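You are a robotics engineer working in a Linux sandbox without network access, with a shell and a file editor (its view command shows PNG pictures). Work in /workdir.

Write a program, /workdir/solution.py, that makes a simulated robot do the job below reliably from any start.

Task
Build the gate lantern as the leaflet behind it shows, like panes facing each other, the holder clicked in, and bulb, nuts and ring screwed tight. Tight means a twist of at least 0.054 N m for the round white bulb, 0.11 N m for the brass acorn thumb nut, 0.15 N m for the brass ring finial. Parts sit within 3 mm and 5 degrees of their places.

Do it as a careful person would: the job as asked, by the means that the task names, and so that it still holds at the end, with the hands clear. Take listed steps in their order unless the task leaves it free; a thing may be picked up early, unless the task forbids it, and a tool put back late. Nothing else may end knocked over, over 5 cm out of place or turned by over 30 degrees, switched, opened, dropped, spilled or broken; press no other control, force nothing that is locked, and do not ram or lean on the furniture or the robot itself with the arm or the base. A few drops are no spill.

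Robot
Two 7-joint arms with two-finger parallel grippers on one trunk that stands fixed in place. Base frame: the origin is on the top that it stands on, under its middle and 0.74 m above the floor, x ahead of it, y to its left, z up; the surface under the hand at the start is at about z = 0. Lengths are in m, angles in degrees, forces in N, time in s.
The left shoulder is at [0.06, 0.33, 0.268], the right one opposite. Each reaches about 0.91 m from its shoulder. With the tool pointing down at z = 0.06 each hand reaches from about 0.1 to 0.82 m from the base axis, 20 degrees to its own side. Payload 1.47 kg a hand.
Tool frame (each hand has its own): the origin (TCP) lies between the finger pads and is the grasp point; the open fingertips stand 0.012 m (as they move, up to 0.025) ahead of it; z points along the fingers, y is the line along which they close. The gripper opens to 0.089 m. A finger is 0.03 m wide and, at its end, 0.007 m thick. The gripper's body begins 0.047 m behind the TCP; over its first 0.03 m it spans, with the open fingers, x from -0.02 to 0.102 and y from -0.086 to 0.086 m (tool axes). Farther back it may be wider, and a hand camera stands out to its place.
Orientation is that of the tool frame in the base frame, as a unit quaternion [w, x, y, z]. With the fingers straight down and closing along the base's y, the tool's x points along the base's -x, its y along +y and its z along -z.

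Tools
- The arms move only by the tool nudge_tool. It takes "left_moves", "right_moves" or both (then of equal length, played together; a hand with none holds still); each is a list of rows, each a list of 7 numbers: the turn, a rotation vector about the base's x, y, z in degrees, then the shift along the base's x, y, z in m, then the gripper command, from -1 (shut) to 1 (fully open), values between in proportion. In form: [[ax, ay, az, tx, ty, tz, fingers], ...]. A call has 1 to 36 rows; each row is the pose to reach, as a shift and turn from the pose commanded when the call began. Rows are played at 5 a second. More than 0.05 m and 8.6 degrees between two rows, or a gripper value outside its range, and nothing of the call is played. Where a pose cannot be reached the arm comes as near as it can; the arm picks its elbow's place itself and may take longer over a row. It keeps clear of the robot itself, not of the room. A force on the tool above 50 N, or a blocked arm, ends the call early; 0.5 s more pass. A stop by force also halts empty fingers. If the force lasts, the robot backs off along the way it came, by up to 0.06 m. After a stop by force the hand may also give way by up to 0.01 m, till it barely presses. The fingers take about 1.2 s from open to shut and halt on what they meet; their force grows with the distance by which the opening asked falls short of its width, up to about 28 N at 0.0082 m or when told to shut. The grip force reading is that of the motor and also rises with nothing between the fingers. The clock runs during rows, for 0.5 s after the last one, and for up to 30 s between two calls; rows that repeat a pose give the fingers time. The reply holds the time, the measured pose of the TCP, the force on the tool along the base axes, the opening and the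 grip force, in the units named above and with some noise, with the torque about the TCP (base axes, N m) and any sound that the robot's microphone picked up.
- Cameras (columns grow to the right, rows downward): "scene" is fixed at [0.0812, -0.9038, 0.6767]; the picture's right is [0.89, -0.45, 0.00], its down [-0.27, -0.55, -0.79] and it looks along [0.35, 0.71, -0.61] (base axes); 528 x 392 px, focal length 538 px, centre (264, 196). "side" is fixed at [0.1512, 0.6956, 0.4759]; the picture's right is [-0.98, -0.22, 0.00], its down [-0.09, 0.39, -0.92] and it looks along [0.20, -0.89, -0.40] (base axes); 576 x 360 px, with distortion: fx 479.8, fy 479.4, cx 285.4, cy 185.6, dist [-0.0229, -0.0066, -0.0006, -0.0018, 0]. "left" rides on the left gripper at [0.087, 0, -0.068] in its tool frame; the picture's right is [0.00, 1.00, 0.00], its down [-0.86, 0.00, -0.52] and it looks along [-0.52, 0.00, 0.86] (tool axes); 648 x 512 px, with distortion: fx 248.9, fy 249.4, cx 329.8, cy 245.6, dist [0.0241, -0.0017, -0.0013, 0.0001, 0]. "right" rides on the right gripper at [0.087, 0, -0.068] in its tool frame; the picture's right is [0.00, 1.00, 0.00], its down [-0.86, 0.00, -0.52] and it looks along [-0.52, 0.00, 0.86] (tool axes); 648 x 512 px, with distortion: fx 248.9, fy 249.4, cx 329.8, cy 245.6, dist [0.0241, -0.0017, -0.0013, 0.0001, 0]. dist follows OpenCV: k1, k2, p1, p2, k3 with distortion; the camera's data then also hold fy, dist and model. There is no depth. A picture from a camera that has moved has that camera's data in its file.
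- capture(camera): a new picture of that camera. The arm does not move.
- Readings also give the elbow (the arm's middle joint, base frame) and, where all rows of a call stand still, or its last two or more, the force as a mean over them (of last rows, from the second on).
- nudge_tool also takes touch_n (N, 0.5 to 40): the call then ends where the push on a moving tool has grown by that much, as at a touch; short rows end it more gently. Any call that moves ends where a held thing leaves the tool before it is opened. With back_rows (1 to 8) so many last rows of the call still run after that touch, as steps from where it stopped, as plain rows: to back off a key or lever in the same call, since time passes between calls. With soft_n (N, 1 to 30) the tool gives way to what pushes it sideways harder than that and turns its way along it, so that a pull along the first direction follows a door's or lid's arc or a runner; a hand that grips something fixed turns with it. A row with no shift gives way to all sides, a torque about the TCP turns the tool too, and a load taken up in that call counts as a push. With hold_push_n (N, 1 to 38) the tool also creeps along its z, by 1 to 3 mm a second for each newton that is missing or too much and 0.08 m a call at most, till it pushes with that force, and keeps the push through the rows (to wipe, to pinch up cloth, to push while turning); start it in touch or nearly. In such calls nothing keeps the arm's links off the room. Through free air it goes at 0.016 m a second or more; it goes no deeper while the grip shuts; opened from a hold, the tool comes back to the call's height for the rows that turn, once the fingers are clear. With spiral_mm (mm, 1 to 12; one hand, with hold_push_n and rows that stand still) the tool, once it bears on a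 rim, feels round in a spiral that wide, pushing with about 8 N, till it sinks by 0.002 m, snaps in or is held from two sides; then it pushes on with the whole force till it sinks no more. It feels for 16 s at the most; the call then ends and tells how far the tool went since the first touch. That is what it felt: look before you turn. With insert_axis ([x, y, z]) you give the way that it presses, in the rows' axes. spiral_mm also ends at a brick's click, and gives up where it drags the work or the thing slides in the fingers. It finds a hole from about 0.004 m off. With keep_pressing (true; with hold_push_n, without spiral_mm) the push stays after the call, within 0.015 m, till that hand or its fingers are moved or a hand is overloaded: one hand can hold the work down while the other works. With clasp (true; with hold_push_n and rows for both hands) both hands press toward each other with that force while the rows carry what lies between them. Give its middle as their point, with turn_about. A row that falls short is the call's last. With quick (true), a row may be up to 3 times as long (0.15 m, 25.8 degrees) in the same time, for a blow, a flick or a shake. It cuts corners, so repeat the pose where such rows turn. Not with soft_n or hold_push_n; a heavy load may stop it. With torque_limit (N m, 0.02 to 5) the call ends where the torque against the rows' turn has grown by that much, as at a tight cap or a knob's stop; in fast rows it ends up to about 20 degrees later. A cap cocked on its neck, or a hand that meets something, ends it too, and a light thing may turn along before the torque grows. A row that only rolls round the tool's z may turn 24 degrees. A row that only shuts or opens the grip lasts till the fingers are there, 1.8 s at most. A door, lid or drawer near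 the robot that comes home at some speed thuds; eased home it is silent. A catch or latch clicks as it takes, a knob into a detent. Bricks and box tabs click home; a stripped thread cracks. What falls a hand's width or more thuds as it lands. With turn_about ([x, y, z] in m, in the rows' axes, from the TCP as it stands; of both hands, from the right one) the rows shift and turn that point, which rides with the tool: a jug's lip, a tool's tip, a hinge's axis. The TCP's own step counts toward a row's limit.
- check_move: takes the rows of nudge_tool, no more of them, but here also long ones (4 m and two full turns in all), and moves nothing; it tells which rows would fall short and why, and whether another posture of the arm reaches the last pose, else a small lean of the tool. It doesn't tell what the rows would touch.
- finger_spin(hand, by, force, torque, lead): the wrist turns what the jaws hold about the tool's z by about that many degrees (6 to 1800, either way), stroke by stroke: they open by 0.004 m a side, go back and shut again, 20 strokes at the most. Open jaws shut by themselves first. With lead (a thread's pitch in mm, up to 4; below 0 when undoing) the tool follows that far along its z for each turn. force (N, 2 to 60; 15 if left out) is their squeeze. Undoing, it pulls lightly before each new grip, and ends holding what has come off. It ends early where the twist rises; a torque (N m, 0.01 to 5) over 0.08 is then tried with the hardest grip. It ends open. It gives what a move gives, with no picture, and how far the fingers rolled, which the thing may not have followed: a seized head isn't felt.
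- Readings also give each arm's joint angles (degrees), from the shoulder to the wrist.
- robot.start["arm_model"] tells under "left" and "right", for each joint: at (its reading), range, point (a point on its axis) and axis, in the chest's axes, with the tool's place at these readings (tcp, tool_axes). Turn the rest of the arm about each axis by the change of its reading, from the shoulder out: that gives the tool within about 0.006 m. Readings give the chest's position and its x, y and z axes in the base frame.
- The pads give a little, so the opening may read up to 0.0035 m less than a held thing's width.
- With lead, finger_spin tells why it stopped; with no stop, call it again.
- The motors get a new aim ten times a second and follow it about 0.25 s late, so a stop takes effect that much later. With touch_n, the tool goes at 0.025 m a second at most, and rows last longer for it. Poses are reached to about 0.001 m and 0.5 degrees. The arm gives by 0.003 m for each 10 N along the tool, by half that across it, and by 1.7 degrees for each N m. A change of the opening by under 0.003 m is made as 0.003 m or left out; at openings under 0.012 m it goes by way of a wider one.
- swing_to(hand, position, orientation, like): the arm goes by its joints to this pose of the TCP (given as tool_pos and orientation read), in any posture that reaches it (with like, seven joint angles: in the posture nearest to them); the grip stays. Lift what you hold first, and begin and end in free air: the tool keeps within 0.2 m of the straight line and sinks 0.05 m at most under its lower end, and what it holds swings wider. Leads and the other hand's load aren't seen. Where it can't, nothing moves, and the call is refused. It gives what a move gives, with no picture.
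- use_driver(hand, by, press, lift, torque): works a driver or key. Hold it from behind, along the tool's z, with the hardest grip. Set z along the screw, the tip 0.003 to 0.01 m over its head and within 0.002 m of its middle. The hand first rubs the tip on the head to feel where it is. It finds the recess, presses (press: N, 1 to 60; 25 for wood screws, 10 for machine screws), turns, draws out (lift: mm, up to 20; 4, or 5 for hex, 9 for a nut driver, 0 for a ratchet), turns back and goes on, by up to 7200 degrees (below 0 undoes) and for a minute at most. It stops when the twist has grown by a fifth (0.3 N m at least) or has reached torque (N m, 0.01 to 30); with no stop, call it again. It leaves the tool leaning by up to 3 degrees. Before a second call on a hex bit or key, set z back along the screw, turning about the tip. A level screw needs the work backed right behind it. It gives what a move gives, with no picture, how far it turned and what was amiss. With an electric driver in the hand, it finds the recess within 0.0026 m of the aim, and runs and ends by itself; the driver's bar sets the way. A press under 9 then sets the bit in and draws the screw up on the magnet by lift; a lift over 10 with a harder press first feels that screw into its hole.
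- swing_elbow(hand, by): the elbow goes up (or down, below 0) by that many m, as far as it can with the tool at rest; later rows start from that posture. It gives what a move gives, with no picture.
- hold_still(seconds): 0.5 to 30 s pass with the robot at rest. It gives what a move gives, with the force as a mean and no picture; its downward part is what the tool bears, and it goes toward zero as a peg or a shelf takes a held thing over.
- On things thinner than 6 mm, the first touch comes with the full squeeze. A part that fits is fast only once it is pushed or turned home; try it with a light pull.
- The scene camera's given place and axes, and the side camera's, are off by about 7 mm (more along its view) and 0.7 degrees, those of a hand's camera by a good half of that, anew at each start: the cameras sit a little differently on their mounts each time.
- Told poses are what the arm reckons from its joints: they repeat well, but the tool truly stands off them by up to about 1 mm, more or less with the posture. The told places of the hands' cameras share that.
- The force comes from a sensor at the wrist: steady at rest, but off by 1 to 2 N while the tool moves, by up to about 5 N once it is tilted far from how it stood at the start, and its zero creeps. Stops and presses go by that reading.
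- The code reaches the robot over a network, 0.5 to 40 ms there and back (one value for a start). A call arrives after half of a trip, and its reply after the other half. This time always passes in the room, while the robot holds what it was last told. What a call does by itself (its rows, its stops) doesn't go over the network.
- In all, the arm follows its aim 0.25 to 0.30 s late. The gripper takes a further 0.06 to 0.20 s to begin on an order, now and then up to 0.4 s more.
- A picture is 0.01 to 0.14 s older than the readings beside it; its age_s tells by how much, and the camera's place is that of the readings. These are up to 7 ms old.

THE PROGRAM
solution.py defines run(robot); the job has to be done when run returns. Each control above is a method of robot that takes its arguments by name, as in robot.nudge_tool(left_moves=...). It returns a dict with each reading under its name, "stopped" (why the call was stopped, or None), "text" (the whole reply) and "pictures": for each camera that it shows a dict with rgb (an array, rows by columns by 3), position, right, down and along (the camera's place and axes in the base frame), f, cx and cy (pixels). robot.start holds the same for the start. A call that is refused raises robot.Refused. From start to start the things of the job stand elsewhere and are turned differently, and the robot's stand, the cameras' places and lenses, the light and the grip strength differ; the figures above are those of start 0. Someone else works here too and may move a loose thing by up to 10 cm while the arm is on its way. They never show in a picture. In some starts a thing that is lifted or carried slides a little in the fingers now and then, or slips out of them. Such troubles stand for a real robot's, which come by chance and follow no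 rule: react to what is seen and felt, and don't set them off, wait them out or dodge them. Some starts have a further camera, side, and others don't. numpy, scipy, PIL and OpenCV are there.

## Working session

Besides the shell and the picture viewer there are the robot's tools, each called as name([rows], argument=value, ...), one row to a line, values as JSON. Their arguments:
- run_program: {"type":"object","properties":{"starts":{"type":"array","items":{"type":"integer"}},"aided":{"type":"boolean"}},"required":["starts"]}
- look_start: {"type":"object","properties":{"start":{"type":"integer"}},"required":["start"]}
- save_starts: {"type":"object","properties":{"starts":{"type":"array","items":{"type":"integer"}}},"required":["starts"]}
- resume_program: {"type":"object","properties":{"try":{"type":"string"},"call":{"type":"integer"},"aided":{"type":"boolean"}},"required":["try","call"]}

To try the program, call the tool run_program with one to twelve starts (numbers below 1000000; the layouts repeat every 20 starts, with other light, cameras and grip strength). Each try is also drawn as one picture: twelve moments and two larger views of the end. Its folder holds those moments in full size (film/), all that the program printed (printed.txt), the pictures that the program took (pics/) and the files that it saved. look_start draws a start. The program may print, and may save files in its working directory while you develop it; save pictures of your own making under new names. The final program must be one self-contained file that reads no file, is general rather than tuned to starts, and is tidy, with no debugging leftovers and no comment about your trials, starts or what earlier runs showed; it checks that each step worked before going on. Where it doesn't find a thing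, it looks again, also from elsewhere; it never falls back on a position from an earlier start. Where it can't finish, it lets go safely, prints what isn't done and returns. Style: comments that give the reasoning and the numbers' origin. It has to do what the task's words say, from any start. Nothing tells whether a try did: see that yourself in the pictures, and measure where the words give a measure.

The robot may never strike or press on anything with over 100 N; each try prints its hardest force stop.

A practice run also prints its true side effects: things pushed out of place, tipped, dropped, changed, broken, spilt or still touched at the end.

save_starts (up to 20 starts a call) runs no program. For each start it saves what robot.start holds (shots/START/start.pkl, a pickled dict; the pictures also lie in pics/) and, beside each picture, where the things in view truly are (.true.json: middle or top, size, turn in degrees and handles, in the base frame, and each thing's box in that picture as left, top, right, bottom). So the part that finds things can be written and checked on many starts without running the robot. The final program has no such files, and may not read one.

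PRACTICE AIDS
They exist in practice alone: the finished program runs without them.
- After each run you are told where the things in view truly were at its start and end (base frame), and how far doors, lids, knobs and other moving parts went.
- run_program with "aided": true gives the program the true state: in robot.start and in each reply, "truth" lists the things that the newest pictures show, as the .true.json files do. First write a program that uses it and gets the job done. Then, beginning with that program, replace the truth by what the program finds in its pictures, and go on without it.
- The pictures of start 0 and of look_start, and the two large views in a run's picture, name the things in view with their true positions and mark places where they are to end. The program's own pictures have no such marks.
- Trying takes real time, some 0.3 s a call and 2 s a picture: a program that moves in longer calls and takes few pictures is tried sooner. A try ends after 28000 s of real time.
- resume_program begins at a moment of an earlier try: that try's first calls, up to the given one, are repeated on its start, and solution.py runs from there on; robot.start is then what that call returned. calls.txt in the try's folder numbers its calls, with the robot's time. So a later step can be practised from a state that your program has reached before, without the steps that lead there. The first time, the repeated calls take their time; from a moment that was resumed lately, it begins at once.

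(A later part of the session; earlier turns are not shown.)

```bash
cd /workdir && sed -n 300,600p src/70_builder.py; cat dev/harness.py dev/r9.py dev/r3.py dev/r4.py
```

```text
        R = np.array([-giver.side * Y, -Z, giver.side * X]).T @ np.array([across, under, np.cross(across, under)])
        place = pose([0.36, 0, self.site.top + 0.11], R)
        self.travel(giver, place @ load.grip.tool)
        self.sight_load(giver, giver.look())
        grip = max(taking_over(kind, load.grip), key=lambda o: o[1] + o[0].merit - 4 * MM * taker.strain(place @ o[0].tool))[0]
        over = grip.reach(kind) + 12 * MM
        taker.command = min(grip.opening + 0.02, 0.06)
        taker.go(backed(place @ grip.tool, over + 0.08), backed(place @ grip.tool, over))
        view, fingers = taker.look(), [gripper_mesh(giver.opening).at(giver.T)]
        T = best_pose(kind.mesh, [giver.T @ load.T], patch(4, 1) @ place[:3, :3].T, [view], fingers)
        T = fit(kind.mesh, T, [view], giver.T @ pose(Z * 0.015), (1.5, 1.5, 1.5, 5 if kind.period else 0.5, 5, 0.5), fingers)
        print('  offered', ((T - giver.T @ load.T)[:3, 3] / MM).round(1), rotvec(giver.T[:3, :3].T @ T[:3, :3] @ load.T[:3, :3].T).round(1), likeness(kind.mesh, T, [view], blockers=fingers))
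        return grip, T, view

    def take_over(self, giver, grip, T):
        taker, load = self.other(giver), giver.load
        taker.command = grip.opening
        taker.go(*[backed(T @ grip.tool, grip.reach(load.kind) + 12 * MM)] * 2)
        if taker.feel((T @ grip.tool, 5 * MM)):
            raise Trouble(f'the fingers met something by the {load.kind.name}')
        self.close_on(taker, Load(load.kind, grip, None), slack=4 * MM)      # the part may sit askew till the giver lets go
        giver.load = None
        giver.fingers(load.grip.opening)
        self.withdraw(giver)
        return taker

    def withdraw(self, hand):
        hand.go(backed(hand.aim, 0.03), step=0.01)
        hand.go(backed(hand.aim, 0.07))
        self.park(hand)

    # ---- putting it in

    def facing_for(self, hand, seat):
        """The seat's pose, turned in one of the ways that come to the same, with room for the gripper.
        A thread begins with the wrist wound back as far as it goes."""
        load, points = hand.load, self.site.obstacles(self.site.lantern.T[:3, 3])
        options = []
        for yaw in range(0, 360, 5 if load.kind in THREADS else load.kind.period or 15):
            T = self.site.place(seat) @ pose(R=turn(Z, yaw))
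            tool = self.site.lantern.T @ T @ inv(load.T)
            if load.kind in THREADS:
                options.append((-abs(hand.roll(tool) - STROKE), T))
            else:
                options.append((min(clearance(tool, load.grip, points), ROOMY) - 4 * MM * hand.strain(tool), T))
        print('  place score', round(max(o[0] for o in options) / MM, 1))
        return max(options, key=lambda option: option[0])[1]

    def line_up(self, hand, seat):
        """Bring the part just over its guide; returns its place on the base and the tool's pose with it seated."""
        place = self.facing_for(hand, seat)
        clear = (25 if seat.kind in PANES else 12) * MM
        self.travel(hand, raised(self.site.lantern.T @ place @ inv(hand.load.T), seat.entry + clear))
        for _ in range(3):
            view = hand.look()
            self.sight_load(hand, view)
            self.sight_lantern(view, [hand.load.kind.mesh.at(view.tool @ hand.load.T)])
            goal = self.site.lantern.T @ place @ inv(hand.load.T)
            error = np.linalg.norm(goal[:2, 3] - hand.p[:2])
            hand.go(raised(goal, seat.entry + clear))
            if error < 1.5 * MM:
                break
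        return place, goal

    def peck(self, hand, seat, goal):
        """Peck for the way onto the guide; returns the seated pose, shifted to the line that went in, or None.
        Sliding about under pressure would drag and twist the loose parts, so the hand lifts between tries.
        Each miss makes the places round it less likely, and the next try goes to the likeliest left."""
        places = patch(4, 0.25)
        belief = (1 + ((places[:, :2] / (1.6 * MM, 1 * MM)) ** 2).sum(1)) ** -2
        axes = down(lean_and_facing(goal[:3, :3])[1])

        def catches(place):
            """The chance that a try at this place goes in, for each place where the guide may be."""
            return np.exp(-(((places - place)[:, :2] / seat.window) ** 2).sum(1) ** 2)

        for attempt in range(20):
            line = shifted(goal, axes @ max(places, key=lambda place: catches(place) @ belief))
            if attempt:
                hand.go(raised(line, hand.aim[2, 3] - line[2, 3]))
            legs = [] if attempt else [(raised(line, seat.entry + 4 * MM), 2.5 * MM)]
            hand.feel(*legs, (raised(line, seat.caught - 3 * MM), 1 * MM if seat.entry - seat.caught < 0.01 else 2.5 * MM), touch=3)
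            here, short = axes.T @ (hand.p - goal[:3, 3]) * [1, 1, 0], hand.p[2] - goal[2, 3]
            print('  peck', (here[:2] / MM).round(1), 'short', round(short / MM, 1), 'entry', seat.entry / MM)
            if short < seat.caught:
                return shifted(goal, axes @ here)
            # A thread may take hold at a mere touch; a little turn back frees it.
            foot = pose((hand.aim @ hand.load.T)[:3, 3])
            back = foot @ pose(R=turn(Z, 8 * (seat.kind in THREADS))) @ inv(foot) @ hand.aim
            hand.go(back, raised(back, 3 * MM))
            if short > seat.entry + 2.5 * MM:       # too early a touch: the part has slid in the fingers
                hand.load.T = shifted(hand.load.T, hand.T[2, :3] * (seat.entry - short))
                break
            belief *= 1 - 0.85 * catches(here)
        return None

    def thread_on(self, hand, seat):
        """Get the part onto its guide and, unless it has a thread, down it; returns its place on the base and the
        tool's pose with it seated. A slide in the fingers can leave the hand 12 mm short; more is a jam."""
        for _ in range(3):
            place, goal = self.line_up(hand, seat)
            line = self.peck(hand, seat, goal)
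            if line is not None and (seat.kind in THREADS or self.slide_home(hand, line) < 13 * MM):
                hand.load.on_guide = True
                return place, line
            hand.go(raised(hand.aim, max(goal[2, 3] + seat.entry - hand.p[2], 0) + 10 * MM), step=0.005)
        raise Trouble(f'the {seat.kind.name} finds no way in')

    def slide_home(self, hand, line):
        """Along the guide till the part stops, easing off sideways where it binds; returns how far short that is."""
        short = hand.p[2] - line[2, 3]
        for _ in range(4):
            legs = [(raised(line, 8 * MM), 5 * MM)] if short > 12 * MM else []
            hand.feel(*legs, (raised(line, -6 * MM), 1.5 * MM), touch=6)
            before, short = short, hand.p[2] - line[2, 3]
            print('  short', round(short / MM, 1), hand.force, hand.moment, ((hand.p - line[:3, 3]) / MM).round(1))
            if short < 1.5 * MM or before - short < 0.7 * MM:
                break
            line = shifted(line, hand.force * [1, 1, 0] * 0.15 * MM)        # the arm gives 0.15 mm for each N
        return short

    def stroke(self, hand, foot, angle, step, sink=0.0, **limit):
        """Turn the part about its own axis and follow the thread down; returns how far, and what stopped it."""
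        pitch, facing = THREADS[hand.load.kind].pitch, heading(hand.T[:3, 0])
        angles = np.arange(step, max(min(angle, hand.roll(hand.T) + STROKE), step) + 0.1, step)
        stop = hand.play([raised(foot @ pose(R=turn(Z, -a)) @ inv(foot) @ hand.aim, -sink * a / angles[-1] - pitch * a / 360)
                          for a in angles], **limit)
        turned = (facing - heading(hand.T[:3, 0]) + 20) % 360 - 20
        print('  stroke', round(turned), step, limit, round(((hand.T @ hand.load.T)[2, 3] - foot[2, 3]) / MM, 1), hand.force, hand.moment, bool(stop))
        return turned, stop

    def screw_down(self, hand, foot, counted):
        """Stroke by stroke till the twist rises. The hand stops 0.3 s late, so it goes slowly where the seat may be
        near: in the last third of a turn if the turns were counted from the thread's start, else all the way."""
        thread = THREADS[hand.load.kind]
        height = (hand.T @ hand.load.T)[2, 3] - foot[2, 3]
        left = 360 * (thread.length if counted else height) / thread.pitch
        if counted or height > thread.length - 2 * MM:
            if hand.roll(hand.T) < 0:
                self.regrip(hand, raised(foot, height))
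            # Turns under a light push draw the part to the middle of its countersink, where the thread takes it.
            # A hard push at once would tip it between the pads.
            for _ in np.arange(0, max(height - thread.length, 0 if counted else 1 * MM) + 0.8 * MM, 1.2 * MM):
                left -= self.stroke(hand, foot, 40, 8, sink=1.2 * MM)[0]
        while left > -900:
            if hand.roll(hand.T) < 40 - STROKE or angle_between(hand.T[:3, 2], -Z) > 2.5:
                self.regrip(hand, raised(foot, max(left, 0) / 360 * thread.pitch))
            far = counted and left > 130
            turned, stop = self.stroke(hand, foot, left - 90 if far else 360, 16 if far else 6, torque_limit=thread.seated)
            left -= max(turned, 10)
            if np.linalg.norm(hand.force[:2]) > 5:      # off the true axis, the hand would drag the lantern about
                foot = shifted(foot, hand.force * [1, 1, 0] * 0.2 * MM)
            if stop and (left < 130 or not counted):
                print('  seated with', round(left), 'left')
                return foot
        raise Trouble(f'the {hand.load.kind.name} does not come to its seat')

    def tighten(self, hand, foot):
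        """A slow turn must meet a fifth more than the twist asked for. The stop at that twist pulls the part back a
        little, so a last turn follows that nothing stops."""
        thread = THREADS[hand.load.kind]
        for _ in range(4):
            if hand.roll(hand.T) < 60 + thread.last - STROKE:
                self.regrip(hand, foot)
            hand.wait(hand.T)
            stop = self.stroke(hand, foot, 60, thread.pace, torque_limit=1.2 * thread.tight)[1]
            self.stroke(hand, foot, thread.last, 2 * thread.pace)
            if stop:
                return
        raise Trouble(f'the {hand.load.kind.name} does not come tight')

    def regrip(self, hand, T):
        """Open, roll the wrist back on the axis of the part at T and take hold again. Rolls may be 24 degrees a row."""
        load, hand.load = hand.load, None
        load.grip = grip = load.grip.straight
        load.T = inv(grip.tool)
        tool = pose(T[:3, 3] + Z * grip.tool[2, 3], down(lean_and_facing(hand.T[:3, :3])[1]))
        back = STROKE - hand.roll(tool)
        back -= back % (load.kind.period or 1)
        hand.command = (2 * RING.radius if load.kind is RING else grip.width) + 9 * MM
        rolls = [tool @ pose(R=turn(Z, -a)) for a in np.linspace(0, back, int(back / 23.5) + 2)]
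        if hand.play([hand.aim] + hand.line(hand.aim, tool) + rolls[1:]):
            raise Trouble(f'the fingers met something by the {load.kind.name}')
        self.close_on(hand, load, slack=3 * MM)

    def let_go(self, hand):
        opening, hand.load = hand.load.grip.opening, None
        hand.fingers(opening)
        hand.go(raised(hand.aim, 0.03), step=0.01)

    def confirm(self, hand, seat, place):
        """See that the part is in its place, and add it to the lantern's model as it sits there."""
        kind, lantern = seat.kind, self.site.lantern
        hand.command = max(hand.command, 0.05)
        if kind in PANES:       # as it was held, the camera sees it edge on
            hand.go(raised(hand.aim, 0.02), raised(hand.aim, 0.02) @ pose(R=turn(Z, np.copysign(64, hand.roll(hand.aim)))))
        else:
            hand.fingers(hand.command)
        view = hand.look()
        self.sight_lantern(view, [kind.mesh.at(lantern.T @ place)])
        T = best_pose(kind.mesh, [lantern.T @ place], np.outer(np.arange(0, 9) * MM, Z), [view], [lantern.mesh])
        T = fit(kind.mesh, T, [view], T, (1, 1, 0.7, 0.2, 0.2, 2 if kind.period else 0.01), [lantern.mesh], reaches=(3, 2, 1.5, 1.5))
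        thing = Thing(kind, T, likeness(kind.mesh, T, [view], blockers=[lantern.mesh])[0])
        print('  CONFIRM', kind.name, ((inv(lantern.T) @ T - seat.T)[:3, 3] / MM).round(1), round(apart(inv(lantern.T) @ T, place), 1), round(thing.merit, 2))
        if thing.merit < LIKE or self.site.height_over(seat, thing) > HOME:
            raise Trouble(f'the {kind.name} is not seen in its place')
        self.site.fill(seat, inv(lantern.T) @ T)

    def fit_part(self, seat):
        site, kind = self.site, seat.kind
        things = site.parts_for(seat)       # the ones that can be taken now make room for the others
        thing = next((thing for thing in things[:-1] if site.height_over(seat, thing) < HOME or self.choose(thing)), things[-1])
        height = site.height_over(seat, thing)      # after trouble it may be on its guide already
        if kind not in THREADS and height < HOME:
            site.loose.remove(thing)
            return site.fill(seat, inv(site.lantern.T) @ thing.T)
        half_on = kind in THREADS and height < seat.caught
        if half_on:
            hand = self.take_hold(thing)
            hand.load.on_guide = True
            foot = raised(thing.T, -height)
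            place, line = inv(site.lantern.T) @ foot, foot @ inv(hand.load.T)
        else:
            hand = self.fetch(thing)
            place, line = self.thread_on(hand, seat)
        if kind in THREADS:
            foot = self.screw_down(hand, pose((line @ hand.load.T)[:3, 3]), counted=not half_on)
            self.tighten(hand, foot)
        if kind is HOLDER and not hand.press(line):
            raise Trouble('the lamp holder does not click')
        place = place @ pose(R=turn(Z, heading(hand.T[:3, 0]) - heading(line[:3, 0])))
        self.let_go(hand)
        self.confirm(hand, seat, place)

    # ---- when something goes wrong

    def put_back(self, hand):
        """Where it came from; but what stood on a peg, or came from the other hand, is stood on the board."""
        load = hand.load
        hand.go(raised(hand.aim, 0.02), step=0.005)
        if load.home is None or load.kind in (POST, DISC) and load.stood:
            self.stand_up(hand)
        else:
            self.set_down(hand, load.home)

    def clear_hands(self):
        """Empty hands back off first: one may be round the part that the other holds."""
        for hand in sorted(self.hands, key=lambda hand: hand.load is not None):
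            hand.aim = hand.T
            if hand.load and hand.load.on_guide:
                self.let_go(hand)
            elif hand.load:
                self.put_back(hand)
            elif hand.p[2] < 0.29:
                hand.fingers(min(max(hand.command, hand.opening + 8 * MM, 14 * MM), WIDEST))
                hand.play(hand.line(hand.aim, backed(hand.aim, 0.03), 0.01))
            self.park(hand)

    def look_again(self):
        site = self.site
        views = [view for hand in self.hands for view in self.overview(hand)]
        site.find_lantern(Survey(views, site.on_leaflet))
        hand = min(self.hands, key=lambda hand: hand.strain(pose(site.lantern.T[:3, 3], down(0))))
        close = self.look_round(hand, site.lantern)
        site.lantern.T = refine(site.lantern, close, 3).T
        seat = next(seat for seat in SEATS if seat not in site.filled)
        survey = Survey([view.past(site.lantern.skin) for view in views + close], site.on_leaflet)
        site.take_stock(survey, site.on_guide(seat, close), upset=seat.kind)

    def persist(self, step, *arguments):
        """Try a step; after trouble, clear the hands, see how things stand now, and try again."""
        for self.attempt in range(7):
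            try:
                if self.attempt:
                    self.clear_hands()
                    if self.site:
                        self.look_again()
                return step(*arguments)
            except Trouble as trouble:
                print(f'Trouble: {trouble}.')
        raise Trouble('seven attempts at one step failed')


def run(robot):
    builder = Builder(robot)
    try:
        builder.persist(builder.get_bearings)
        for seat in SEATS:
            builder.persist(builder.fit_part, seat)
        print('The lantern is built.')
    except Trouble as trouble:
        done = builder.site.filled if builder.site else ()
        print(f'Giving up, as {trouble}. Not fitted:', ', '.join(seat.kind.name for seat in SEATS if seat not in done))
    try:
        builder.clear_hands()
    except Trouble as trouble:
        print(f'The hands could not be cleared: {trouble}.')
import pickle, os, time, traceback, sys
class Proxy:
    def __init__(s,robot,n=0): s.r=robot; s.start=robot.start; s.Refused=robot.Refused; s.n=n; s.verbose=True
    def __getattr__(s,name):
        if name.startswith('__'): raise AttributeError(name)
        def f(**kw):
            s.n+=1
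            rep=getattr(s.r,name)(**kw)
            if name=='capture': print(f'   [{s.n}] capture {kw["camera"]}'); return rep
            if name=='check_move': print(f'   [{s.n}] check',rep['text'][:300].replace('\n',' ')); return rep
            h=kw.get('hand') or ('left' if 'left_moves' in kw else 'right')
            opts={k:v for k,v in kw.items() if not k.endswith('moves') and k!='hand'}
            rows=kw.get(h+'_moves'); known=('time','left_','right_','chest')
            extra=' '.join(l for l in rep['text'].split('\n') if l.strip() and not l.startswith(known) and 'joints allow' not in l)
            extra=extra.replace("the force on the tool changed by as much as was asked; the commanded pose now lies on the row's line, as far along as the tool got",'TOUCH').replace(' (left hand)','').replace(' (right hand)','')
            print(f'   [{s.n}] t={rep["time"]:.1f} {name[:5]} {h[0]} {len(rows) if rows else ""} {opts or ""} p={(np.array(rep[h+"_tool_pos"])*1000).round(1).tolist()} F={rep[h+"_wrist_force"]} Mz={rep[h+"_moment"][2]} w={rep[h+"_opening"]*1000:.1f}/{rep[h+"_grasp_force"]} j={np.round(rep[h+"_joint angles"]).astype(int).tolist()} ez={rep[h+"_elbow"][2]:.2f} {extra[:400]}')
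            if 'truth' in rep and BUILDER: watch(BUILDER[0],rep,h)
            return rep
        return f
BUILDER=[]; LAST={}
KEY={'lamp holder':'holder','reflector':'reflector','bulb':'white bulb','post':'post','amber pane':'amber','opal pane':'opal','top frame':'frame','nut':'nut','roof':'roof','rain disc':'disc','ring finial':'finial'}
def watch(b,rep,h):
    hand=[x for x in b.hands if x.name==h][0]; L=hand.load
    if 'DROP' in LAST and LAST['DROP'][0]>0:
        LAST['DROP'][0]-=1; tr=[t for t in rep['truth'] if KEY[LAST['DROP'][1]] in t['name']]
        if LAST['DROP'][0]%6==0: print('    FELL',[(t['centre'],t['yaw'],t['tilt']) for t in tr])
    if not L: LAST.pop(h,None); return
    w,x,y,z=rep[h+'_orientation']; T=pose(rep[h+'_tool_pos']+hand.bias,Rotation.from_quat([x,y,z,w]).as_matrix())
    tr=[t for t in rep['truth'] if KEY[L.kind.name] in t['name']]
    if 'left the tool' in rep['text']: LAST['DROP']=[19,L.kind.name]; print('Trouble-DROP',L.kind.name,'tool',T[:3,3].round(3),'foot z',round((T@L.T)[2,3],3))
    if not tr: return
    mid=apply(T@L.T,L.kind.middle); t=min(tr,key=lambda t:np.linalg.norm(t['centre']-mid))
    if np.linalg.norm(t['centre']-mid)>0.03: return
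    off=apply(inv(T),t['centre'])/MM; tilt=t['tilt']-angle_between((T@L.T)[:3,2],Z)
    if h in LAST and LAST[h][0] is L and (abs(off-LAST[h][1])>(4.5,4.5,2)).any() and not L.on_guide+(L.kind in THREADS)==2: print('Trouble-SLIDE',L.kind.name,(off-LAST[h][1]).round(1),'tilt',t['tilt'],'foot z',round((T@L.T)[2,3],3))
    LAST[h]=(L,off)
KINDS={k.name:k for k in list(globals().values()) if isinstance(k,Kind)}
def save_state(b,robot,tag):
    s=b.site
    st=dict(v=2,n=robot.n,hands=[dict(mount=h.mount,wood=h.wood,bias=h.bias,aim=h.aim,command=h.command,load=h.load and (h.load.kind.name,h.load.grip.__dict__,h.load.T,h.load.home)) for h in b.hands],
      site=dict(board=s.board,half=s.half,fixtures=s.fixtures.astype(np.float32),plugs=np.packbits(s.plugs),shape=s.plugs.shape,T=s.lantern.T,loose=[(t.kind.name,t.T) for t in s.loose],filled=[(SEATS.index(q),T) for q,T in s.filled.items()]))
    pickle.dump(st,open(f'state_{tag}.pkl','wb')); print(f'STATE {tag} at call {robot.n}')
def load_state(b,st):
    for h,d in zip(b.hands,st['hands']):
        h.mount,h.wood,h.bias,h.aim,h.command=d['mount'],d['wood'],d['bias'],d['aim'],d['command']; h.read(h.robot.start)
        if d['load']:
            g=Grip(np.eye(4),0.01); g.__dict__.update(d['load'][1]); g.straight=g; h.load=Load(KINDS[d['load'][0]],g,(d['load']+(None,))[3]); h.load.T=d['load'][2]
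    d=st['site']; s=b.site=Site.__new__(Site); s.board,s.half,s.fixtures=d['board'],d['half'],d['fixtures']
    s.plugs=np.unpackbits(d['plugs'])[:d['shape'][0]*d['shape'][1]].reshape(d['shape'])>0; s.grid=Survey([]).grid
    s.lantern=Thing(BASE,d['T']); s.filled={}; s.loose=[Thing(KINDS[k],T) for k,T in d['loose']]
    Q=np.eye(4) if 'v' in st else pose(R=turn(Z,90))
    for t in s.loose: t.T=t.T@Q if t.kind in PANES else t.T
    for i,T in d['filled']: s.fill(SEATS[i],T@Q if SEATS[i].kind in PANES else T)
_look=Hand.look
def look(self):
    aim,p=self.aim,self.p; v=_look(self)
    if 0: print('      cam-aim',((v.tool-aim)[:3,3]*1000).round(2),rotvec(v.tool[:3,:3]@aim[:3,:3].T).round(2),'bias',(self.bias*1000).round(2))
    LOOKS.append(dict(n=self.robot.n,hand=self.name,mount=self.mount,opening=self.opening,wood=self.wood,load=self.load and (self.load.kind.name,self.load.T)))
    pickle.dump(LOOKS,open('looks.pkl','wb'))
    return v
Hand.look=look; LOOKS=[]
def begin(robot):
    robot=Proxy(robot,STATE['n'] if STATE else 0); b=Builder(robot); BUILDER.append(b)
    if STATE: load_state(b,STATE)
    return robot,b

def instrument(b,robot):
    _fit,_fetch=b.fit_part,b.fetch
    def fit_part(seat):
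        i=SEATS.index(seat); save_state(b,robot,f'{i}_{robot.n}'); print('== SEAT',i,seat.kind.name); return _fit(seat)
    b.fit_part=fit_part
_run=run
_print=print; _LOG=open('log.txt','w',buffering=1)
def print(*a,**k):
    _print(*a,**k,file=_LOG)
    if a and isinstance(a[0],str) and a[0].startswith(('Trouble','GIVE','The ','Giving')): _print(*a,**k)
def run(robot):
    """whole job with forced drops"""
    robot,b=begin(robot); instrument(b,robot)
    rng=np.random.default_rng(int(abs(robot.start['left_tool_pos'][0])*1e6)+1)
    todo=[False]; _travel=b.travel
    def travel(hand,goal):
        if not(hand.load and todo[0]): return _travel(hand,goal)
        todo[0]=False; level=b.level(hand,hand.aim,goal); a,c=b.above(hand,hand.aim,level),b.above(hand,goal,level)
        if rng.random()<0.45: hand.go(raised(hand.aim,(a[2,3]-hand.aim[2,3])*rng.uniform(0.4,1)))
        else:
            P=hand.line(a,c,0.005); hand.go(a,P[int(rng.uniform(0,0.9)*len(P))])
        L=hand.load; hand.load=None; LAST['DROP']=[19,L.kind.name]
        print('Trouble-FORCED',L.kind.name,'at',(apply(hand.T@L.T,L.kind.middle)*1000).round(),'from lantern',((apply(hand.T@L.T,L.kind.middle)-b.site.lantern.T[:3,3])[:2]*1000).round())
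        hand.fingers(max(L.grip.width+0.006,0.013)); hand.wait(hand.aim)
        raise Trouble('dropped')
    b.travel=travel
    try:
        if not STATE: b.persist(b.get_bearings)
        for seat in SEATS:
            if seat not in b.site.filled:
                todo[0]=seat.kind in (POST,NUT,RING,*PANES) and rng.random()<(1 if seat.kind is RING else 0.55)
                b.persist(b.fit_part,seat)
        print('The lantern is built.')
    except Trouble as t: print('GIVE UP',t)
    b.clear_hands()
def run(robot):
    robot,b=begin(robot); instrument(b,robot)
    try:
        if not STATE: b.persist(b.get_bearings)
        for seat in SEATS:
            if seat not in b.site.filled: b.persist(b.fit_part,seat)
        print('The lantern is built.')
    except Trouble as t: print('GIVE UP',t)
    b.clear_hands()
def run(robot):
    robot,b=begin(robot); instrument(b,robot)
    try:
        b.look_again()
        for seat in [s for s in SEATS if s not in b.site.filled][:2]: b.persist(b.fit_part,seat)
        print('The steps are done.')
    except Trouble as t: print('GIVE UP',t)
```

```bash
cd /workdir && cat dev/show.py dev/lib.py dev/g3.py dev/n3.py | cut -c1-260; ls runs/043_start85 | head -60
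```

```text
import sys,re
pat=sys.argv[2] if len(sys.argv)>2 else '.'
import os
f=f'/workdir/runs/{sys.argv[1]}/log.txt'
for l in open(f if os.path.exists(f) else f.replace('log.txt','printed.txt')):
    if not re.search(pat,l): continue
    l=re.sub(r"\('(\w{4})', ([0-9.]+), (-?[0-9.]+), (\d+), ([0-9.]+)\)",r'\1:\2/\3/\4',l.rstrip()).replace('acor:0.14/74.0/0, ','').replace("'torque_limit'",'TL')
    print(l[:int(sys.argv[3]) if len(sys.argv)>3 else 170])
import glob,pickle,json
import numpy as np, cv2
def load(upto='99'):
    ns={}
    src=''.join(open(f).read() for f in sorted(glob.glob('/workdir/src/*.py')) if f.split('/')[-1][:2]<=upto)
    exec(compile(src,'/workdir/solution.py','exec'),ns); return ns
def overlay(view,items,scale=4,crop=None,pad=12,size=None):
    """items: list of meshes (world)"""
    pts=[]
    for m in items:
        P=view.outline(m,[o for o in items if o is not m],spacing=1.5)[0]
        pts.append(view.project(P))
    allp=np.concatenate(pts)
    h,w=view.smooth.shape[:2]
    if crop is None:
        if len(allp)==0: crop=(0,0,w,h)
        else: crop=(max(0,int(allp[:,0].min())-pad),max(0,int(allp[:,1].min())-pad),min(w,int(allp[:,0].max())+pad),min(h,int(allp[:,1].max())+pad))
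    x0,y0,x1,y1=crop
    if size: scale=size/max(x1-x0,y1-y0)
    im=np.clip(255*(view.smooth[y0:y1,x0:x1,::-1]/255)**0.75,0,255).astype(np.uint8)
    im=cv2.resize(im,None,fx=scale,fy=scale,interpolation=cv2.INTER_CUBIC)
    for uv in allp:
        u,v=(uv-[x0,y0]+0.5)*scale-0.5
        cv2.circle(im,(int(round(u*16)),int(round(v*16))),12,(0,0,255) ,-1,cv2.LINE_AA,4)
    if size:
        out=np.zeros((size,size,3),np.uint8); out[:im.shape[0],:im.shape[1]]=im[:size,:size]; im=out
    return im
def grid(ims,cols):
    h=max(i.shape[0] for i in ims); w=max(i.shape[1] for i in ims)
    rows=(len(ims)+cols-1)//cols
    out=np.zeros((rows*h,cols*w,3),np.uint8)
    for k,i in enumerate(ims): out[k//cols*h:k//cols*h+i.shape[0],k%cols*w:k%cols*w+i.shape[1]]=i
    return out
def run_views(ns,run,most=None,only=None):
    """call number -> View for a run folder"""
    import os
    L=pickle.load(open(f'/workdir/runs/{run}/looks.pkl','rb'))
    fs=sorted((f for f in glob.glob(f'/workdir/runs/{run}/pics/*.json') if not os.path.basename(f).startswith('000') and 'true' not in f and ('left' in f or 'right' in f)),key=lambda f:int(os.path.basename(f).split('_')[0]))
    fs=fs[-len(L):] if len(fs)>len(L) else fs
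    out={}; final={l['hand']:l for l in L}
    for l,f in list(zip(L,fs))[:most]:
        if only and l['n'] not in only: continue
        pic=json.load(open(f)); pic['rgb']=cv2.imread(f[:-5]+'.png')[...,::-1]
        v=ns['View'](pic,final[l['hand']]['mount'],l['opening']); v.wood=final[l['hand']]['wood']; v.load=l['load']; v.hand=l['hand']; v.raw=pic['rgb']; out[l['n']]=v
    return out
def rewood(ns,run,V):
    first=run_views(ns,run,18)
    for h in ('left','right'):
        w=ns['wood_colour']([v for v in first.values() if v.hand==h][:5])
        for v in V:
            if v.hand==h: v.wood=w
    return V
def crop(v,P,half=0.04,size=400,gamma=0.7):
    c=v.project(P); r=half*249/max((np.linalg.inv(v.T)@np.r_[P,1])[2],0.04)
    A=np.float32([[size/(2*r),0,-(c[0]-r)*size/(2*r)],[0,size/(2*r),-(c[1]-r)*size/(2*r)]])
    im=cv2.warpAffine(np.ascontiguousarray(v.raw),A,(size,size),flags=cv2.INTER_CUBIC)
    return (255*(im[...,::-1]/255)**gamma).astype(np.uint8).copy(),A
def crop_over(v,P,meshes=(),half=0.04,size=400,held=False,blockers=()):
    im,A=crop(v,P,half,size)
    for m in meshes:
        for uv in v.project(v.outline(m,[o for o in meshes if o is not m]+list(blockers),held,spacing=1.5)[0]):
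            u,w=A@np.r_[uv,1]; cv2.circle(im,(int(round(u*16)),int(round(w*16))),12,(0,0,255),-1,cv2.LINE_AA,4)
    return im
from lib import *
import sys,time
ns=load(); exec(open('harness.py').read().replace("open('log.txt','w',buffering=1)","sys.stdout"),ns); globals().update(ns)
class R:
    start=pickle.load(open('/workdir/shots/0/start.pkl','rb')); Refused=KeyError
def builder(f):
    b=Builder(R); load_state(b,pickle.load(open(f,'rb'))); return b
if __name__=='__main__':
  for g in fitting_grips(NUT,(0,24,-24)):
    P=apply(g.tool,[[15*MM,0,fingertip(g.width)],[-15*MM,0,fingertip(g.width)]]); print((P/MM).round(1).tolist(),g.straight is g)
    if g.tool[2,0]<0 and g.straight is not g: break
  for f,kinds in (('029_start27/state_2_*',[BULB,POST,AMBER,NUT]),('029_start37/state_0_38*',[NUT,POST,AMBER,DISC,ROOF]),('029_start28/state_0_38*',[NUT,POST,AMBER])):
    b=builder(sorted(glob.glob('/workdir/runs/'+f))[0]); print(f)
    for t in b.site.loose:
        if t.kind in kinds:
            t0=time.time(); sys.stdout.write(f'{t.kind.name[:5]} {(t.middle*1000).round()} '); h,g=b.choose(t)
            if g.makeshift:
                h.load=Load(t.kind,g,t.T); b.site.loose.remove(t); print(b.open_place(h,t.T)[:3,3],time.time()-t0)
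from g3 import *
run='042_start62'; b=builder(f'/workdir/runs/{run}/state_15_533.pkl'); s=b.site
for h in b.hands: print([round(h.strain(pose([x,y*h.side,0.26],down(f*h.side))),2) for r in ROUNDS for x,y,f in r])
views=list(run_views(ns,run,only=set(range(498,534))).values()); t0=time.process_time()
S=Survey([v.past(s.lantern.skin) for v in views],s.on_leaflet); s.take_stock(S,upset=NUT); print([(t.middle*1000).round() for t in s.loose],time.process_time()-t0)
t=s.parts_for(SEATS[15])[0]; print(heading(t.T[:3,2])); h,g=b.choose(t)
h.load=Load(NUT,g,t.T); s.loose.remove(t); p=t.middle+[0,0,0.06]; leaning=pose(p,down(h.azimuth(p))@turn(Y,57)); print(b.open_place(h,leaning@h.load.T)[:3,3])
cv2.imwrite('/workdir/v/n3.png',grid([(v.raw[...,::-1]*(0.4+0.6*v.free[...,None])).astype(np.uint8)[::2,::2] for v in S.views[-8:]],4))
run='042_start70'; b=builder(f'/workdir/runs/{run}/state_4_242.pkl'); s=b.site
views=list(run_views(ns,run,only=set(range(209,243))).values()); t0=time.process_time()
S=Survey([v.past(s.lantern.skin) for v in views],s.on_leaflet); s.take_stock(S,upset=POST); print([((t.middle*1000).round(),t.T[:3,2].round(2)) for t in s.loose if t.kind is POST],time.process_time()-t0)
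t=[t for t in s.loose if t.kind is POST and not t.upright][0]; t0=time.process_time(); print(b.choose(t),time.process_time()-t0)
s.loose=[u for u in s.loose if u.kind is not POST or u is t]; print(b.choose(t))
calls.txt
film
film.png
log.txt
looks.pkl
pics
printed.txt
solution.py
state_0_43.pkl
state_1_73.pkl
state_2_91.pkl
state_3_124.pkl
state_3_171.pkl
state_4_189.pkl
state_5_204.pkl
state_6_223.pkl
state_6_272.pkl
state_7_291.pkl
state_7_339.pkl
state_7_383.pkl
state_8_414.pkl
state_8_465.pkl
state_8_506.pkl
state_8_551.pkl
state_8_592.pkl
state_8_636.pkl
```

```bash
cd /workdir && for s in 85 93; do echo "=== $s"; grep -n -E "Trouble|FELL|STATE|grip |seen|stock" runs/043_start$s/log.txt | tail -70 | cut -c1-230; done
```

```text
=== 85
428:STATE 7_291 at call 291
430:  grip left 6.0 3.0 0.09  -47 12 [ 0.   0.  82.5] [-0. -0. -1.] [-0. -1.  0.]
431:  grip left 6.0 3.0 0.09  -47 12 [ 0.   0.  82.5] [-0. -0. -1.] [-0. -1.  0.]
435:  seen [-0.7 -1.  -0. ] [0.  0.  0.1] 0.83
436:  grip left 6.0 3.0 0.09  -47 12 [ 0.   0.  82.5] [-0. -0. -1.] [-0. -1.  0.]
443:Trouble-FORCED amber pane at [248.  78. 208.] from lantern [-52. 183.]
445:    FELL [([0.251, 0.082, 0.056], -49.0, 5), ([0.345, 0.195, 0.056], -90.0, 0)]
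447:Trouble: dropped.
454:    FELL [([0.247, 0.066, 0.014], -43.0, 90), ([0.345, 0.195, 0.056], -90.0, 0)]
466:    FELL [([0.247, 0.066, 0.014], -43.0, 90), ([0.345, 0.195, 0.056], -90.0, 0)]
479:    FELL [([0.247, 0.066, 0.014], -43.0, 90), ([0.345, 0.195, 0.056], -90.0, 0)]
490:  stock [('top ', 0.74), ('roof', 0.62), ('rain', 0.71), ('opal', 0.71), ('opal', 0.77), ('ring', 0.58, 'lying'), ('nut', 0.67), ('nut', 0.7), ('nut', 0.66), ('nut', 0.72), ('ambe', 0.84, 'lying'), ('ambe', 0.73)]
491:STATE 7_339 at call 339
493:  grip left 6.0 0.9 0.09  -82 10 [-15.1   0.   24.2] [ 0. -0. -1.] [ 0.01 -0.    1.  ]
494:  grip left 6.0 0.9 0.09  -82 10 [-15.1   0.   24.2] [ 0. -0. -1.] [ 0.01 -0.    1.  ]
500:  seen [-0.2 -0.8 -0.2] [ 0.3 -0.2 -0.3] 0.84
501:  grip left 6.0 0.6 0.09  -82 10 [-15.1   0.   24.1] [ 0.  0. -1.] [ 0. -0.  1.]
506:Trouble-DROP amber pane tool [0.261 0.08  0.053] foot z 0.038
507:Trouble: the amber pane slipped out of the fingers.
509:    FELL [([0.251, 0.062, 0.014], -44.0, 90), ([0.345, 0.195, 0.056], -90.0, 0)]
518:    FELL [([0.251, 0.062, 0.014], -44.0, 90), ([0.345, 0.195, 0.056], -90.0, 0)]
530:    FELL [([0.251, 0.062, 0.014], -44.0, 90), ([0.345, 0.195, 0.056], -90.0, 0)]
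541:    FELL [([0.251, 0.062, 0.014], -44.0, 90), ([0.345, 0.195, 0.056], -90.0, 0)]
548:  stock [('top ', 0.74), ('roof', 0.61), ('rain', 0.74), ('opal', 0.74), ('opal', 0.75), ('ring', 0.58, 'lying'), ('nut', 0.69), ('nut', 0.73), ('nut', 0.71), ('nut', 0.72), ('ambe', 0.84, 'lying'), ('ambe', 0.74)]
549:STATE 7_383 at call 383
551:  grip left 5.8 0.4 0.2  100 4 [-15.1   0.1  42.1] [ 0. -0. -1.] [-0.01  0.   -1.  ]
552:  grip left 5.8 0.4 0.2  100 4 [-15.1   0.1  42.1] [ 0. -0. -1.] [-0.01  0.   -1.  ]
559:  seen [-0.2 -1.2  0.7] [ 0.7 -0.5 -0.2] 0.8
560:  grip left 6.0 0.6 0.18  97 10 [-15.1   0.   26.9] [-0. -0. -1.] [ 0. -0. -1.]
595:STATE 8_414 at call 414
597:  grip left 6.0 3.0 0.03  -65 12 [ 0.   0.  82.5] [ 0.  0. -1.] [-0. -1.  0.]
603:  seen [-0.1 -0.4 -0. ] [-0.   0.   0.1] 0.84
604:  grip left 6.0 3.0 0.03  -65 12 [ 0.   0.  82.5] [ 0.  0. -1.] [-0. -1.  0.]
612:Trouble-FORCED amber pane at [ 306. -111.  207.] from lantern [ 5. -7.]
614:    FELL [([0.3, -0.058, 0.08], 0.0, 180), ([0.474, -0.094, 0.048], -152.0, 143)]
616:Trouble: dropped.
623:    FELL [([0.3, -0.058, 0.08], 0.0, 180), ([0.437, -0.117, 0.014], -156.0, 90)]
635:    FELL [([0.3, -0.058, 0.08], 0.0, 180), ([0.437, -0.117, 0.014], -156.0, 90)]
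648:    FELL [([0.3, -0.058, 0.08], 0.0, 180), ([0.437, -0.117, 0.014], -156.0, 90)]
659:  stock [('top ', 0.74), ('roof', 0.6), ('rain', 0.69), ('opal', 0.73), ('opal', 0.75), ('ring', 0.58, 'lying'), ('nut', 0.7), ('nut', 0.72), ('nut', 0.69), ('nut', 0.73), ('ambe', 0.84, 'lying')]
660:STATE 8_465 at call 465
662:  grip right 3.1 2.5 0.08  80 10 [-15.1   0.    9. ] [-0.  0. -1.] [ 0. -0. -1.]
666:  seen [-0.3  0.5 -0.9] [-0.5 -0.2  0.1] 0.72
667:  grip right 2.7 1.6 0.08  80 10 [-15.1   0.   12.1] [-0.  0. -1.] [-0.01  0.   -1.  ]
671:Trouble: the fingers did not close on the amber pane.
708:  stock [('top ', 0.74), ('roof', 0.61), ('rain', 0.73), ('opal', 0.73), ('opal', 0.75), ('ring', 0.59, 'lying'), ('nut', 0.71), ('nut', 0.7), ('nut', 0.7), ('nut', 0.7), ('ambe', 0.83, 'lying')]
709:STATE 8_506 at call 506
711:  grip right 2.8 2.3 0.08  80 10 [-15.1   0.    6. ] [ 0. -0. -1.] [ 0. -0. -1.]
715:  seen [-0.7  0.9 -0.4] [-0.3 -0.2 -0.1] 0.71
716:  grip right 2.3 1.9 0.08  80 10 [-15.1   0.    6.1] [ 0. -0. -1.] [-0.  0. -1.]
720:Trouble: the fingers did not close on the amber pane.
761:  stock [('top ', 0.74), ('roof', 0.6), ('rain', 0.72), ('opal', 0.73), ('opal', 0.75), ('ring', 0.56, 'lying'), ('nut', 0.69), ('nut', 0.72), ('nut', 0.66), ('nut', 0.71), ('ambe', 0.83, 'lying')]
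762:STATE 8_551 at call 551
764:  grip right 5.9 3.0 0.08  80 7 [-15.1  -0.    9. ] [-0.  0. -1.] [-0. -0. -1.]
768:  seen [-0.1  0.6 -1.1] [-0.  -0.3  0.1] 0.74
769:  grip right 5.4 2.0 0.08  80 7 [-15.1   0.1   9.1] [-0.  0. -1.] [-0.01  0.   -1.  ]
773:Trouble: the fingers did not close on the amber pane.
810:  stock [('top ', 0.74), ('roof', 0.6), ('rain', 0.73), ('opal', 0.73), ('opal', 0.76), ('ring', 0.58, 'lying'), ('nut', 0.67), ('nut', 0.69), ('nut', 0.69), ('nut', 0.7), ('ambe', 0.82, 'lying')]
811:STATE 8_592 at call 592
813:  grip right 1.1 1.8 0.1  -94 4 [-15.1  -0.   33. ] [-0.  0. -1.] [-0. -0. -1.]
818:  seen [-0.5 -0.7 -0.6] [-0.6 -0.3 -0. ] 0.81
819:  grip right 0.7 0.9 0.1  -94 4 [-15.1  -0.   32.9] [-0.  0. -1.] [ 0.01  0.   -1.  ]
823:Trouble: the fingers did not close on the amber pane.
827:Trouble: the right hand did not get to [ 0.447 -0.125  0.239]: None.
863:  stock [('top ', 0.73), ('roof', 0.6), ('rain', 0.72), ('opal', 0.74), ('opal', 0.75), ('ring', 0.58, 'lying'), ('nut', 0.67), ('nut', 0.68), ('nut', 0.69), ('nut', 0.68), ('ambe', 0.83, 'lying')]
864:STATE 8_636 at call 636
866:  grip right 6.0 2.2 0.08  79 10 [-15.1  -0.    6. ] [ 0. -0. -1.] [ 0.  0. -1.]
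870:  seen [-0.2  1.1 -0.3] [-0.  -0.2  0.1] 0.72
871:  grip right 6.0 1.9 0.08  79 10 [-15.1   0.    6. ] [ 0. -0. -1.] [-0.  0. -1.]
875:Trouble: the fingers did not close on the amber pane.
=== 93
499:STATE 7_347 at call 347
501:  grip left 6.0 3.0 0.04  -65 12 [ 0.   0.  82.5] [ 0. -0. -1.] [-0. -1.  0.]
502:  grip left 6.0 3.0 0.04  -65 12 [ 0.   0.  82.5] [ 0. -0. -1.] [-0. -1.  0.]
505:  seen [-0.   0.9 -0. ] [-0.   0.  -0.4] 0.76
506:  grip left 6.0 3.0 0.05  -66 12 [ 0.   0.  82.5] [ 0. -0. -1.] [-0. -1.  0.]
532:STATE 8_366 at call 366
534:  grip left 6.0 3.0 0.07  -76 12 [ 0.   0.  82.5] [-0.  0. -1.] [-0. -1.  0.]
537:  seen [-0.6  1.  -0. ] [0.  0.  0.7] 0.81
538:  grip left 6.0 3.0 0.06  -75 12 [ 0.   0.  82.5] [-0.  0. -1.] [-0. -1.  0.]
576:STATE 9_394 at call 394
578:  grip left 6.0 3.0 0.06  -73 12 [ 0.   0.  82.5] [-0. -0. -1.] [-0. -1.  0.]
579:  grip left 6.0 3.0 0.06  -73 12 [ 0.   0.  82.5] [-0. -0. -1.] [-0. -1.  0.]
583:  seen [-0.3  0.8  0. ] [ 0.  -0.   1.6] 0.82
584:  grip left 6.0 3.0 0.05  -72 12 [ 0.   0.  82.5] [ 0. -0. -1.] [-0. -1.  0.]
591:Trouble-FORCED opal pane at [338. 185. 208.] from lantern [-11. 240.]
593:    FELL [([0.377, 0.187, 0.037], -95.0, 70), ([0.465, 0.245, 0.056], -90.0, 0)]
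595:Trouble: dropped.
602:    FELL [([0.373, 0.188, 0.032], -98.0, 65), ([0.465, 0.245, 0.056], -90.0, 0)]
614:    FELL [([0.373, 0.188, 0.032], -98.0, 65), ([0.465, 0.245, 0.056], -90.0, 0)]
627:    FELL [([0.373, 0.188, 0.032], -98.0, 65), ([0.465, 0.245, 0.056], -90.0, 0)]
637:  stock [('top ', 0.69), ('roof', 0.61), ('rain', 0.71), ('ring', 0.5, 'lying'), ('nut', 0.69), ('nut', 0.66), ('nut', 0.63), ('nut', 0.69), ('opal', 0.91, 'lying'), ('opal', 0.65)]
638:STATE 9_441 at call 441
640:  grip right 6.0 3.0 0.31  112 10 [-10.1  -0.   25.9] [ 0.  0. -1.] [-0.44 -0.   -0.9 ]
641:  grip right 6.0 3.0 0.31  112 10 [-10.1  -0.   25.9] [ 0.  0. -1.] [-0.44 -0.   -0.9 ]
645:  seen [-0.5  2.2  1. ] [0.6 2.  0.1] 0.88
646:  grip right 6.0 3.0 0.31  112 10 [-10.2   0.1  28.5] [ 0. -0. -1.] [-0.41  0.   -0.91]
684:STATE 10_472 at call 472
686:  grip left 6.0 3.0 0.07  -77 12 [ 0.   0.  82.5] [ 0.  0. -1.] [-0. -1.  0.]
690:  seen [ 0.5 -2.2 -0. ] [-0.   0.  -0.6] 0.85
691:  grip left 6.0 3.0 0.07  -78 12 [ 0.   0.  82.5] [ 0.  0. -1.] [-0. -1.  0.]
698:Trouble-FORCED opal pane at [421. 165. 208.] from lantern [ 71. 220.]
700:    FELL [([0.396, -0.054, 0.08], -90.0, 0), ([0.45, 0.175, 0.035], -107.0, 88)]
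702:Trouble: dropped.
709:    FELL [([0.396, -0.054, 0.08], -90.0, 0), ([0.45, 0.175, 0.035], -107.0, 88)]
721:    FELL [([0.396, -0.054, 0.08], -90.0, 0), ([0.45, 0.175, 0.035], -107.0, 88)]
734:    FELL [([0.396, -0.054, 0.08], -90.0, 0), ([0.45, 0.175, 0.035], -107.0, 88)]
745:  stock [('top ', 0.73), ('roof', 0.6), ('rain', 0.73), ('ring', 0.53, 'lying'), ('nut', 0.69), ('nut', 0.67), ('nut', 0.65), ('nut', 0.68), ('opal', 0.84, 'lying')]
746:STATE 10_520 at call 520
748:  grip left 6.0 3.0 0.0  6 12 [-12.    6.5   8.6] [-0. -0. -1.] [ 0.03 -0.01 -1.  ]
754:  seen [-0.2  1.2  0. ] [-2.2  0.8  0.4] 0.92
755:  grip left 5.8 3.0 0.0  6 12 [-12.1   7.2   8.6] [-0. -0. -1.] [ 0.02 -0.01 -1.  ]
759:Trouble: the fingers did not close on the opal pane.
795:  stock [('top ', 0.74), ('roof', 0.62), ('rain', 0.74), ('ring', 0.5, 'lying'), ('nut', 0.74), ('nut', 0.67), ('nut', 0.67), ('nut', 0.71), ('opal', 0.9, 'lying')]
796:STATE 10_562 at call 562
798:  grip left 6.0 3.0 0.0  15 12 [-10.5   6.    1. ] [ 0.5  -0.05 -0.87] [-0.43  0.25 -0.87]
803:  seen [ 1.3  1.1 -0.6] [-0.4 -0.4  0. ] 0.93
804:  grip left 6.0 3.0 0.0  15 12 [-10.5   6.2   0.9] [ 0.5  -0.05 -0.87] [-0.43  0.25 -0.87]
808:Trouble: the fingers did not close on the opal pane.
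848:  stock [('top ', 0.73), ('roof', 0.61), ('rain', 0.74), ('ring', 0.5, 'lying'), ('nut', 0.66), ('nut', 0.66), ('nut', 0.67), ('nut', 0.69), ('opal', 0.38, 'lying')]
849:STATE 10_607 at call 607
851:  grip left 6.0 2.3 0.7  -63 10 [-13.3  -0.6  49.1] [ 0.22  0.14 -0.97] [-0.47 -0.02 -0.88]
858:Trouble: the left hand did not get to [ 0.1   -0.32   0.054]: None.
894:  stock [('top ', 0.73), ('roof', 0.62), ('rain', 0.75), ('ring', 0.5, 'lying'), ('nut', 0.73), ('nut', 0.68), ('nut', 0.69), ('nut', 0.69), ('opal', 0.88, 'lying')]
895:STATE 10_647 at call 647
897:  grip left 6.0 3.0 0.0  16 12 [-11.6   6.6  -2.4] [ 0.26 -0.02 -0.97] [-0.22  0.13 -0.97]
903:  seen [ 1.4  0.8 -0.8] [-0.3  0.5  0.1] 0.91
904:  grip left 6.0 3.0 0.0  17 12 [-11.6   6.7   0.7] [ 0.26 -0.02 -0.97] [-0.23  0.13 -0.96]
908:Trouble: the fingers did not close on the opal pane.
948:  stock [('top ', 0.73), ('roof', 0.62), ('rain', 0.74), ('ring', 0.52, 'lying'), ('nut', 0.7), ('nut', 0.65), ('nut', 0.65), ('nut', 0.67), ('opal', 0.81, 'lying')]
949:STATE 10_693 at call 693
951:  grip left 6.0 3.0 0.0  19 12 [-11.6   6.2  -2.4] [ 0.26 -0.01 -0.97] [-0.23  0.12 -0.96]
957:  seen [-0.4  1.1 -0.5] [-1.1  0.7  0.1] 0.91
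958:  grip left 6.0 3.0 0.0  19 12 [-11.6   6.5  -2.2] [ 0.26 -0.01 -0.97] [-0.24  0.13 -0.96]
962:Trouble: the fingers did not close on the opal pane.
998:  stock [('top ', 0.71), ('roof', 0.59), ('rain', 0.69), ('ring', 0.49, 'lying'), ('nut', 0.64), ('nut', 0.66), ('nut', 0.62), ('nut', 0.65), ('opal', 0.91, 'lying')]
999:STATE 10_735 at call 735
1001:  grip left 6.0 3.0 0.0  19 12 [-10.4   5.8  -2. ] [ 0.5  -0.01 -0.87] [-0.44  0.25 -0.86]
1006:  seen [ 0.3  0.8 -0.2] [-0.5 -0.4  0. ] 0.93
1007:  grip left 5.7 3.0 0.0  19 12 [-10.5   6.    0.9] [ 0.5  -0.01 -0.87] [-0.43  0.25 -0.87]
1011:Trouble: the fingers did not close on the opal pane.
```

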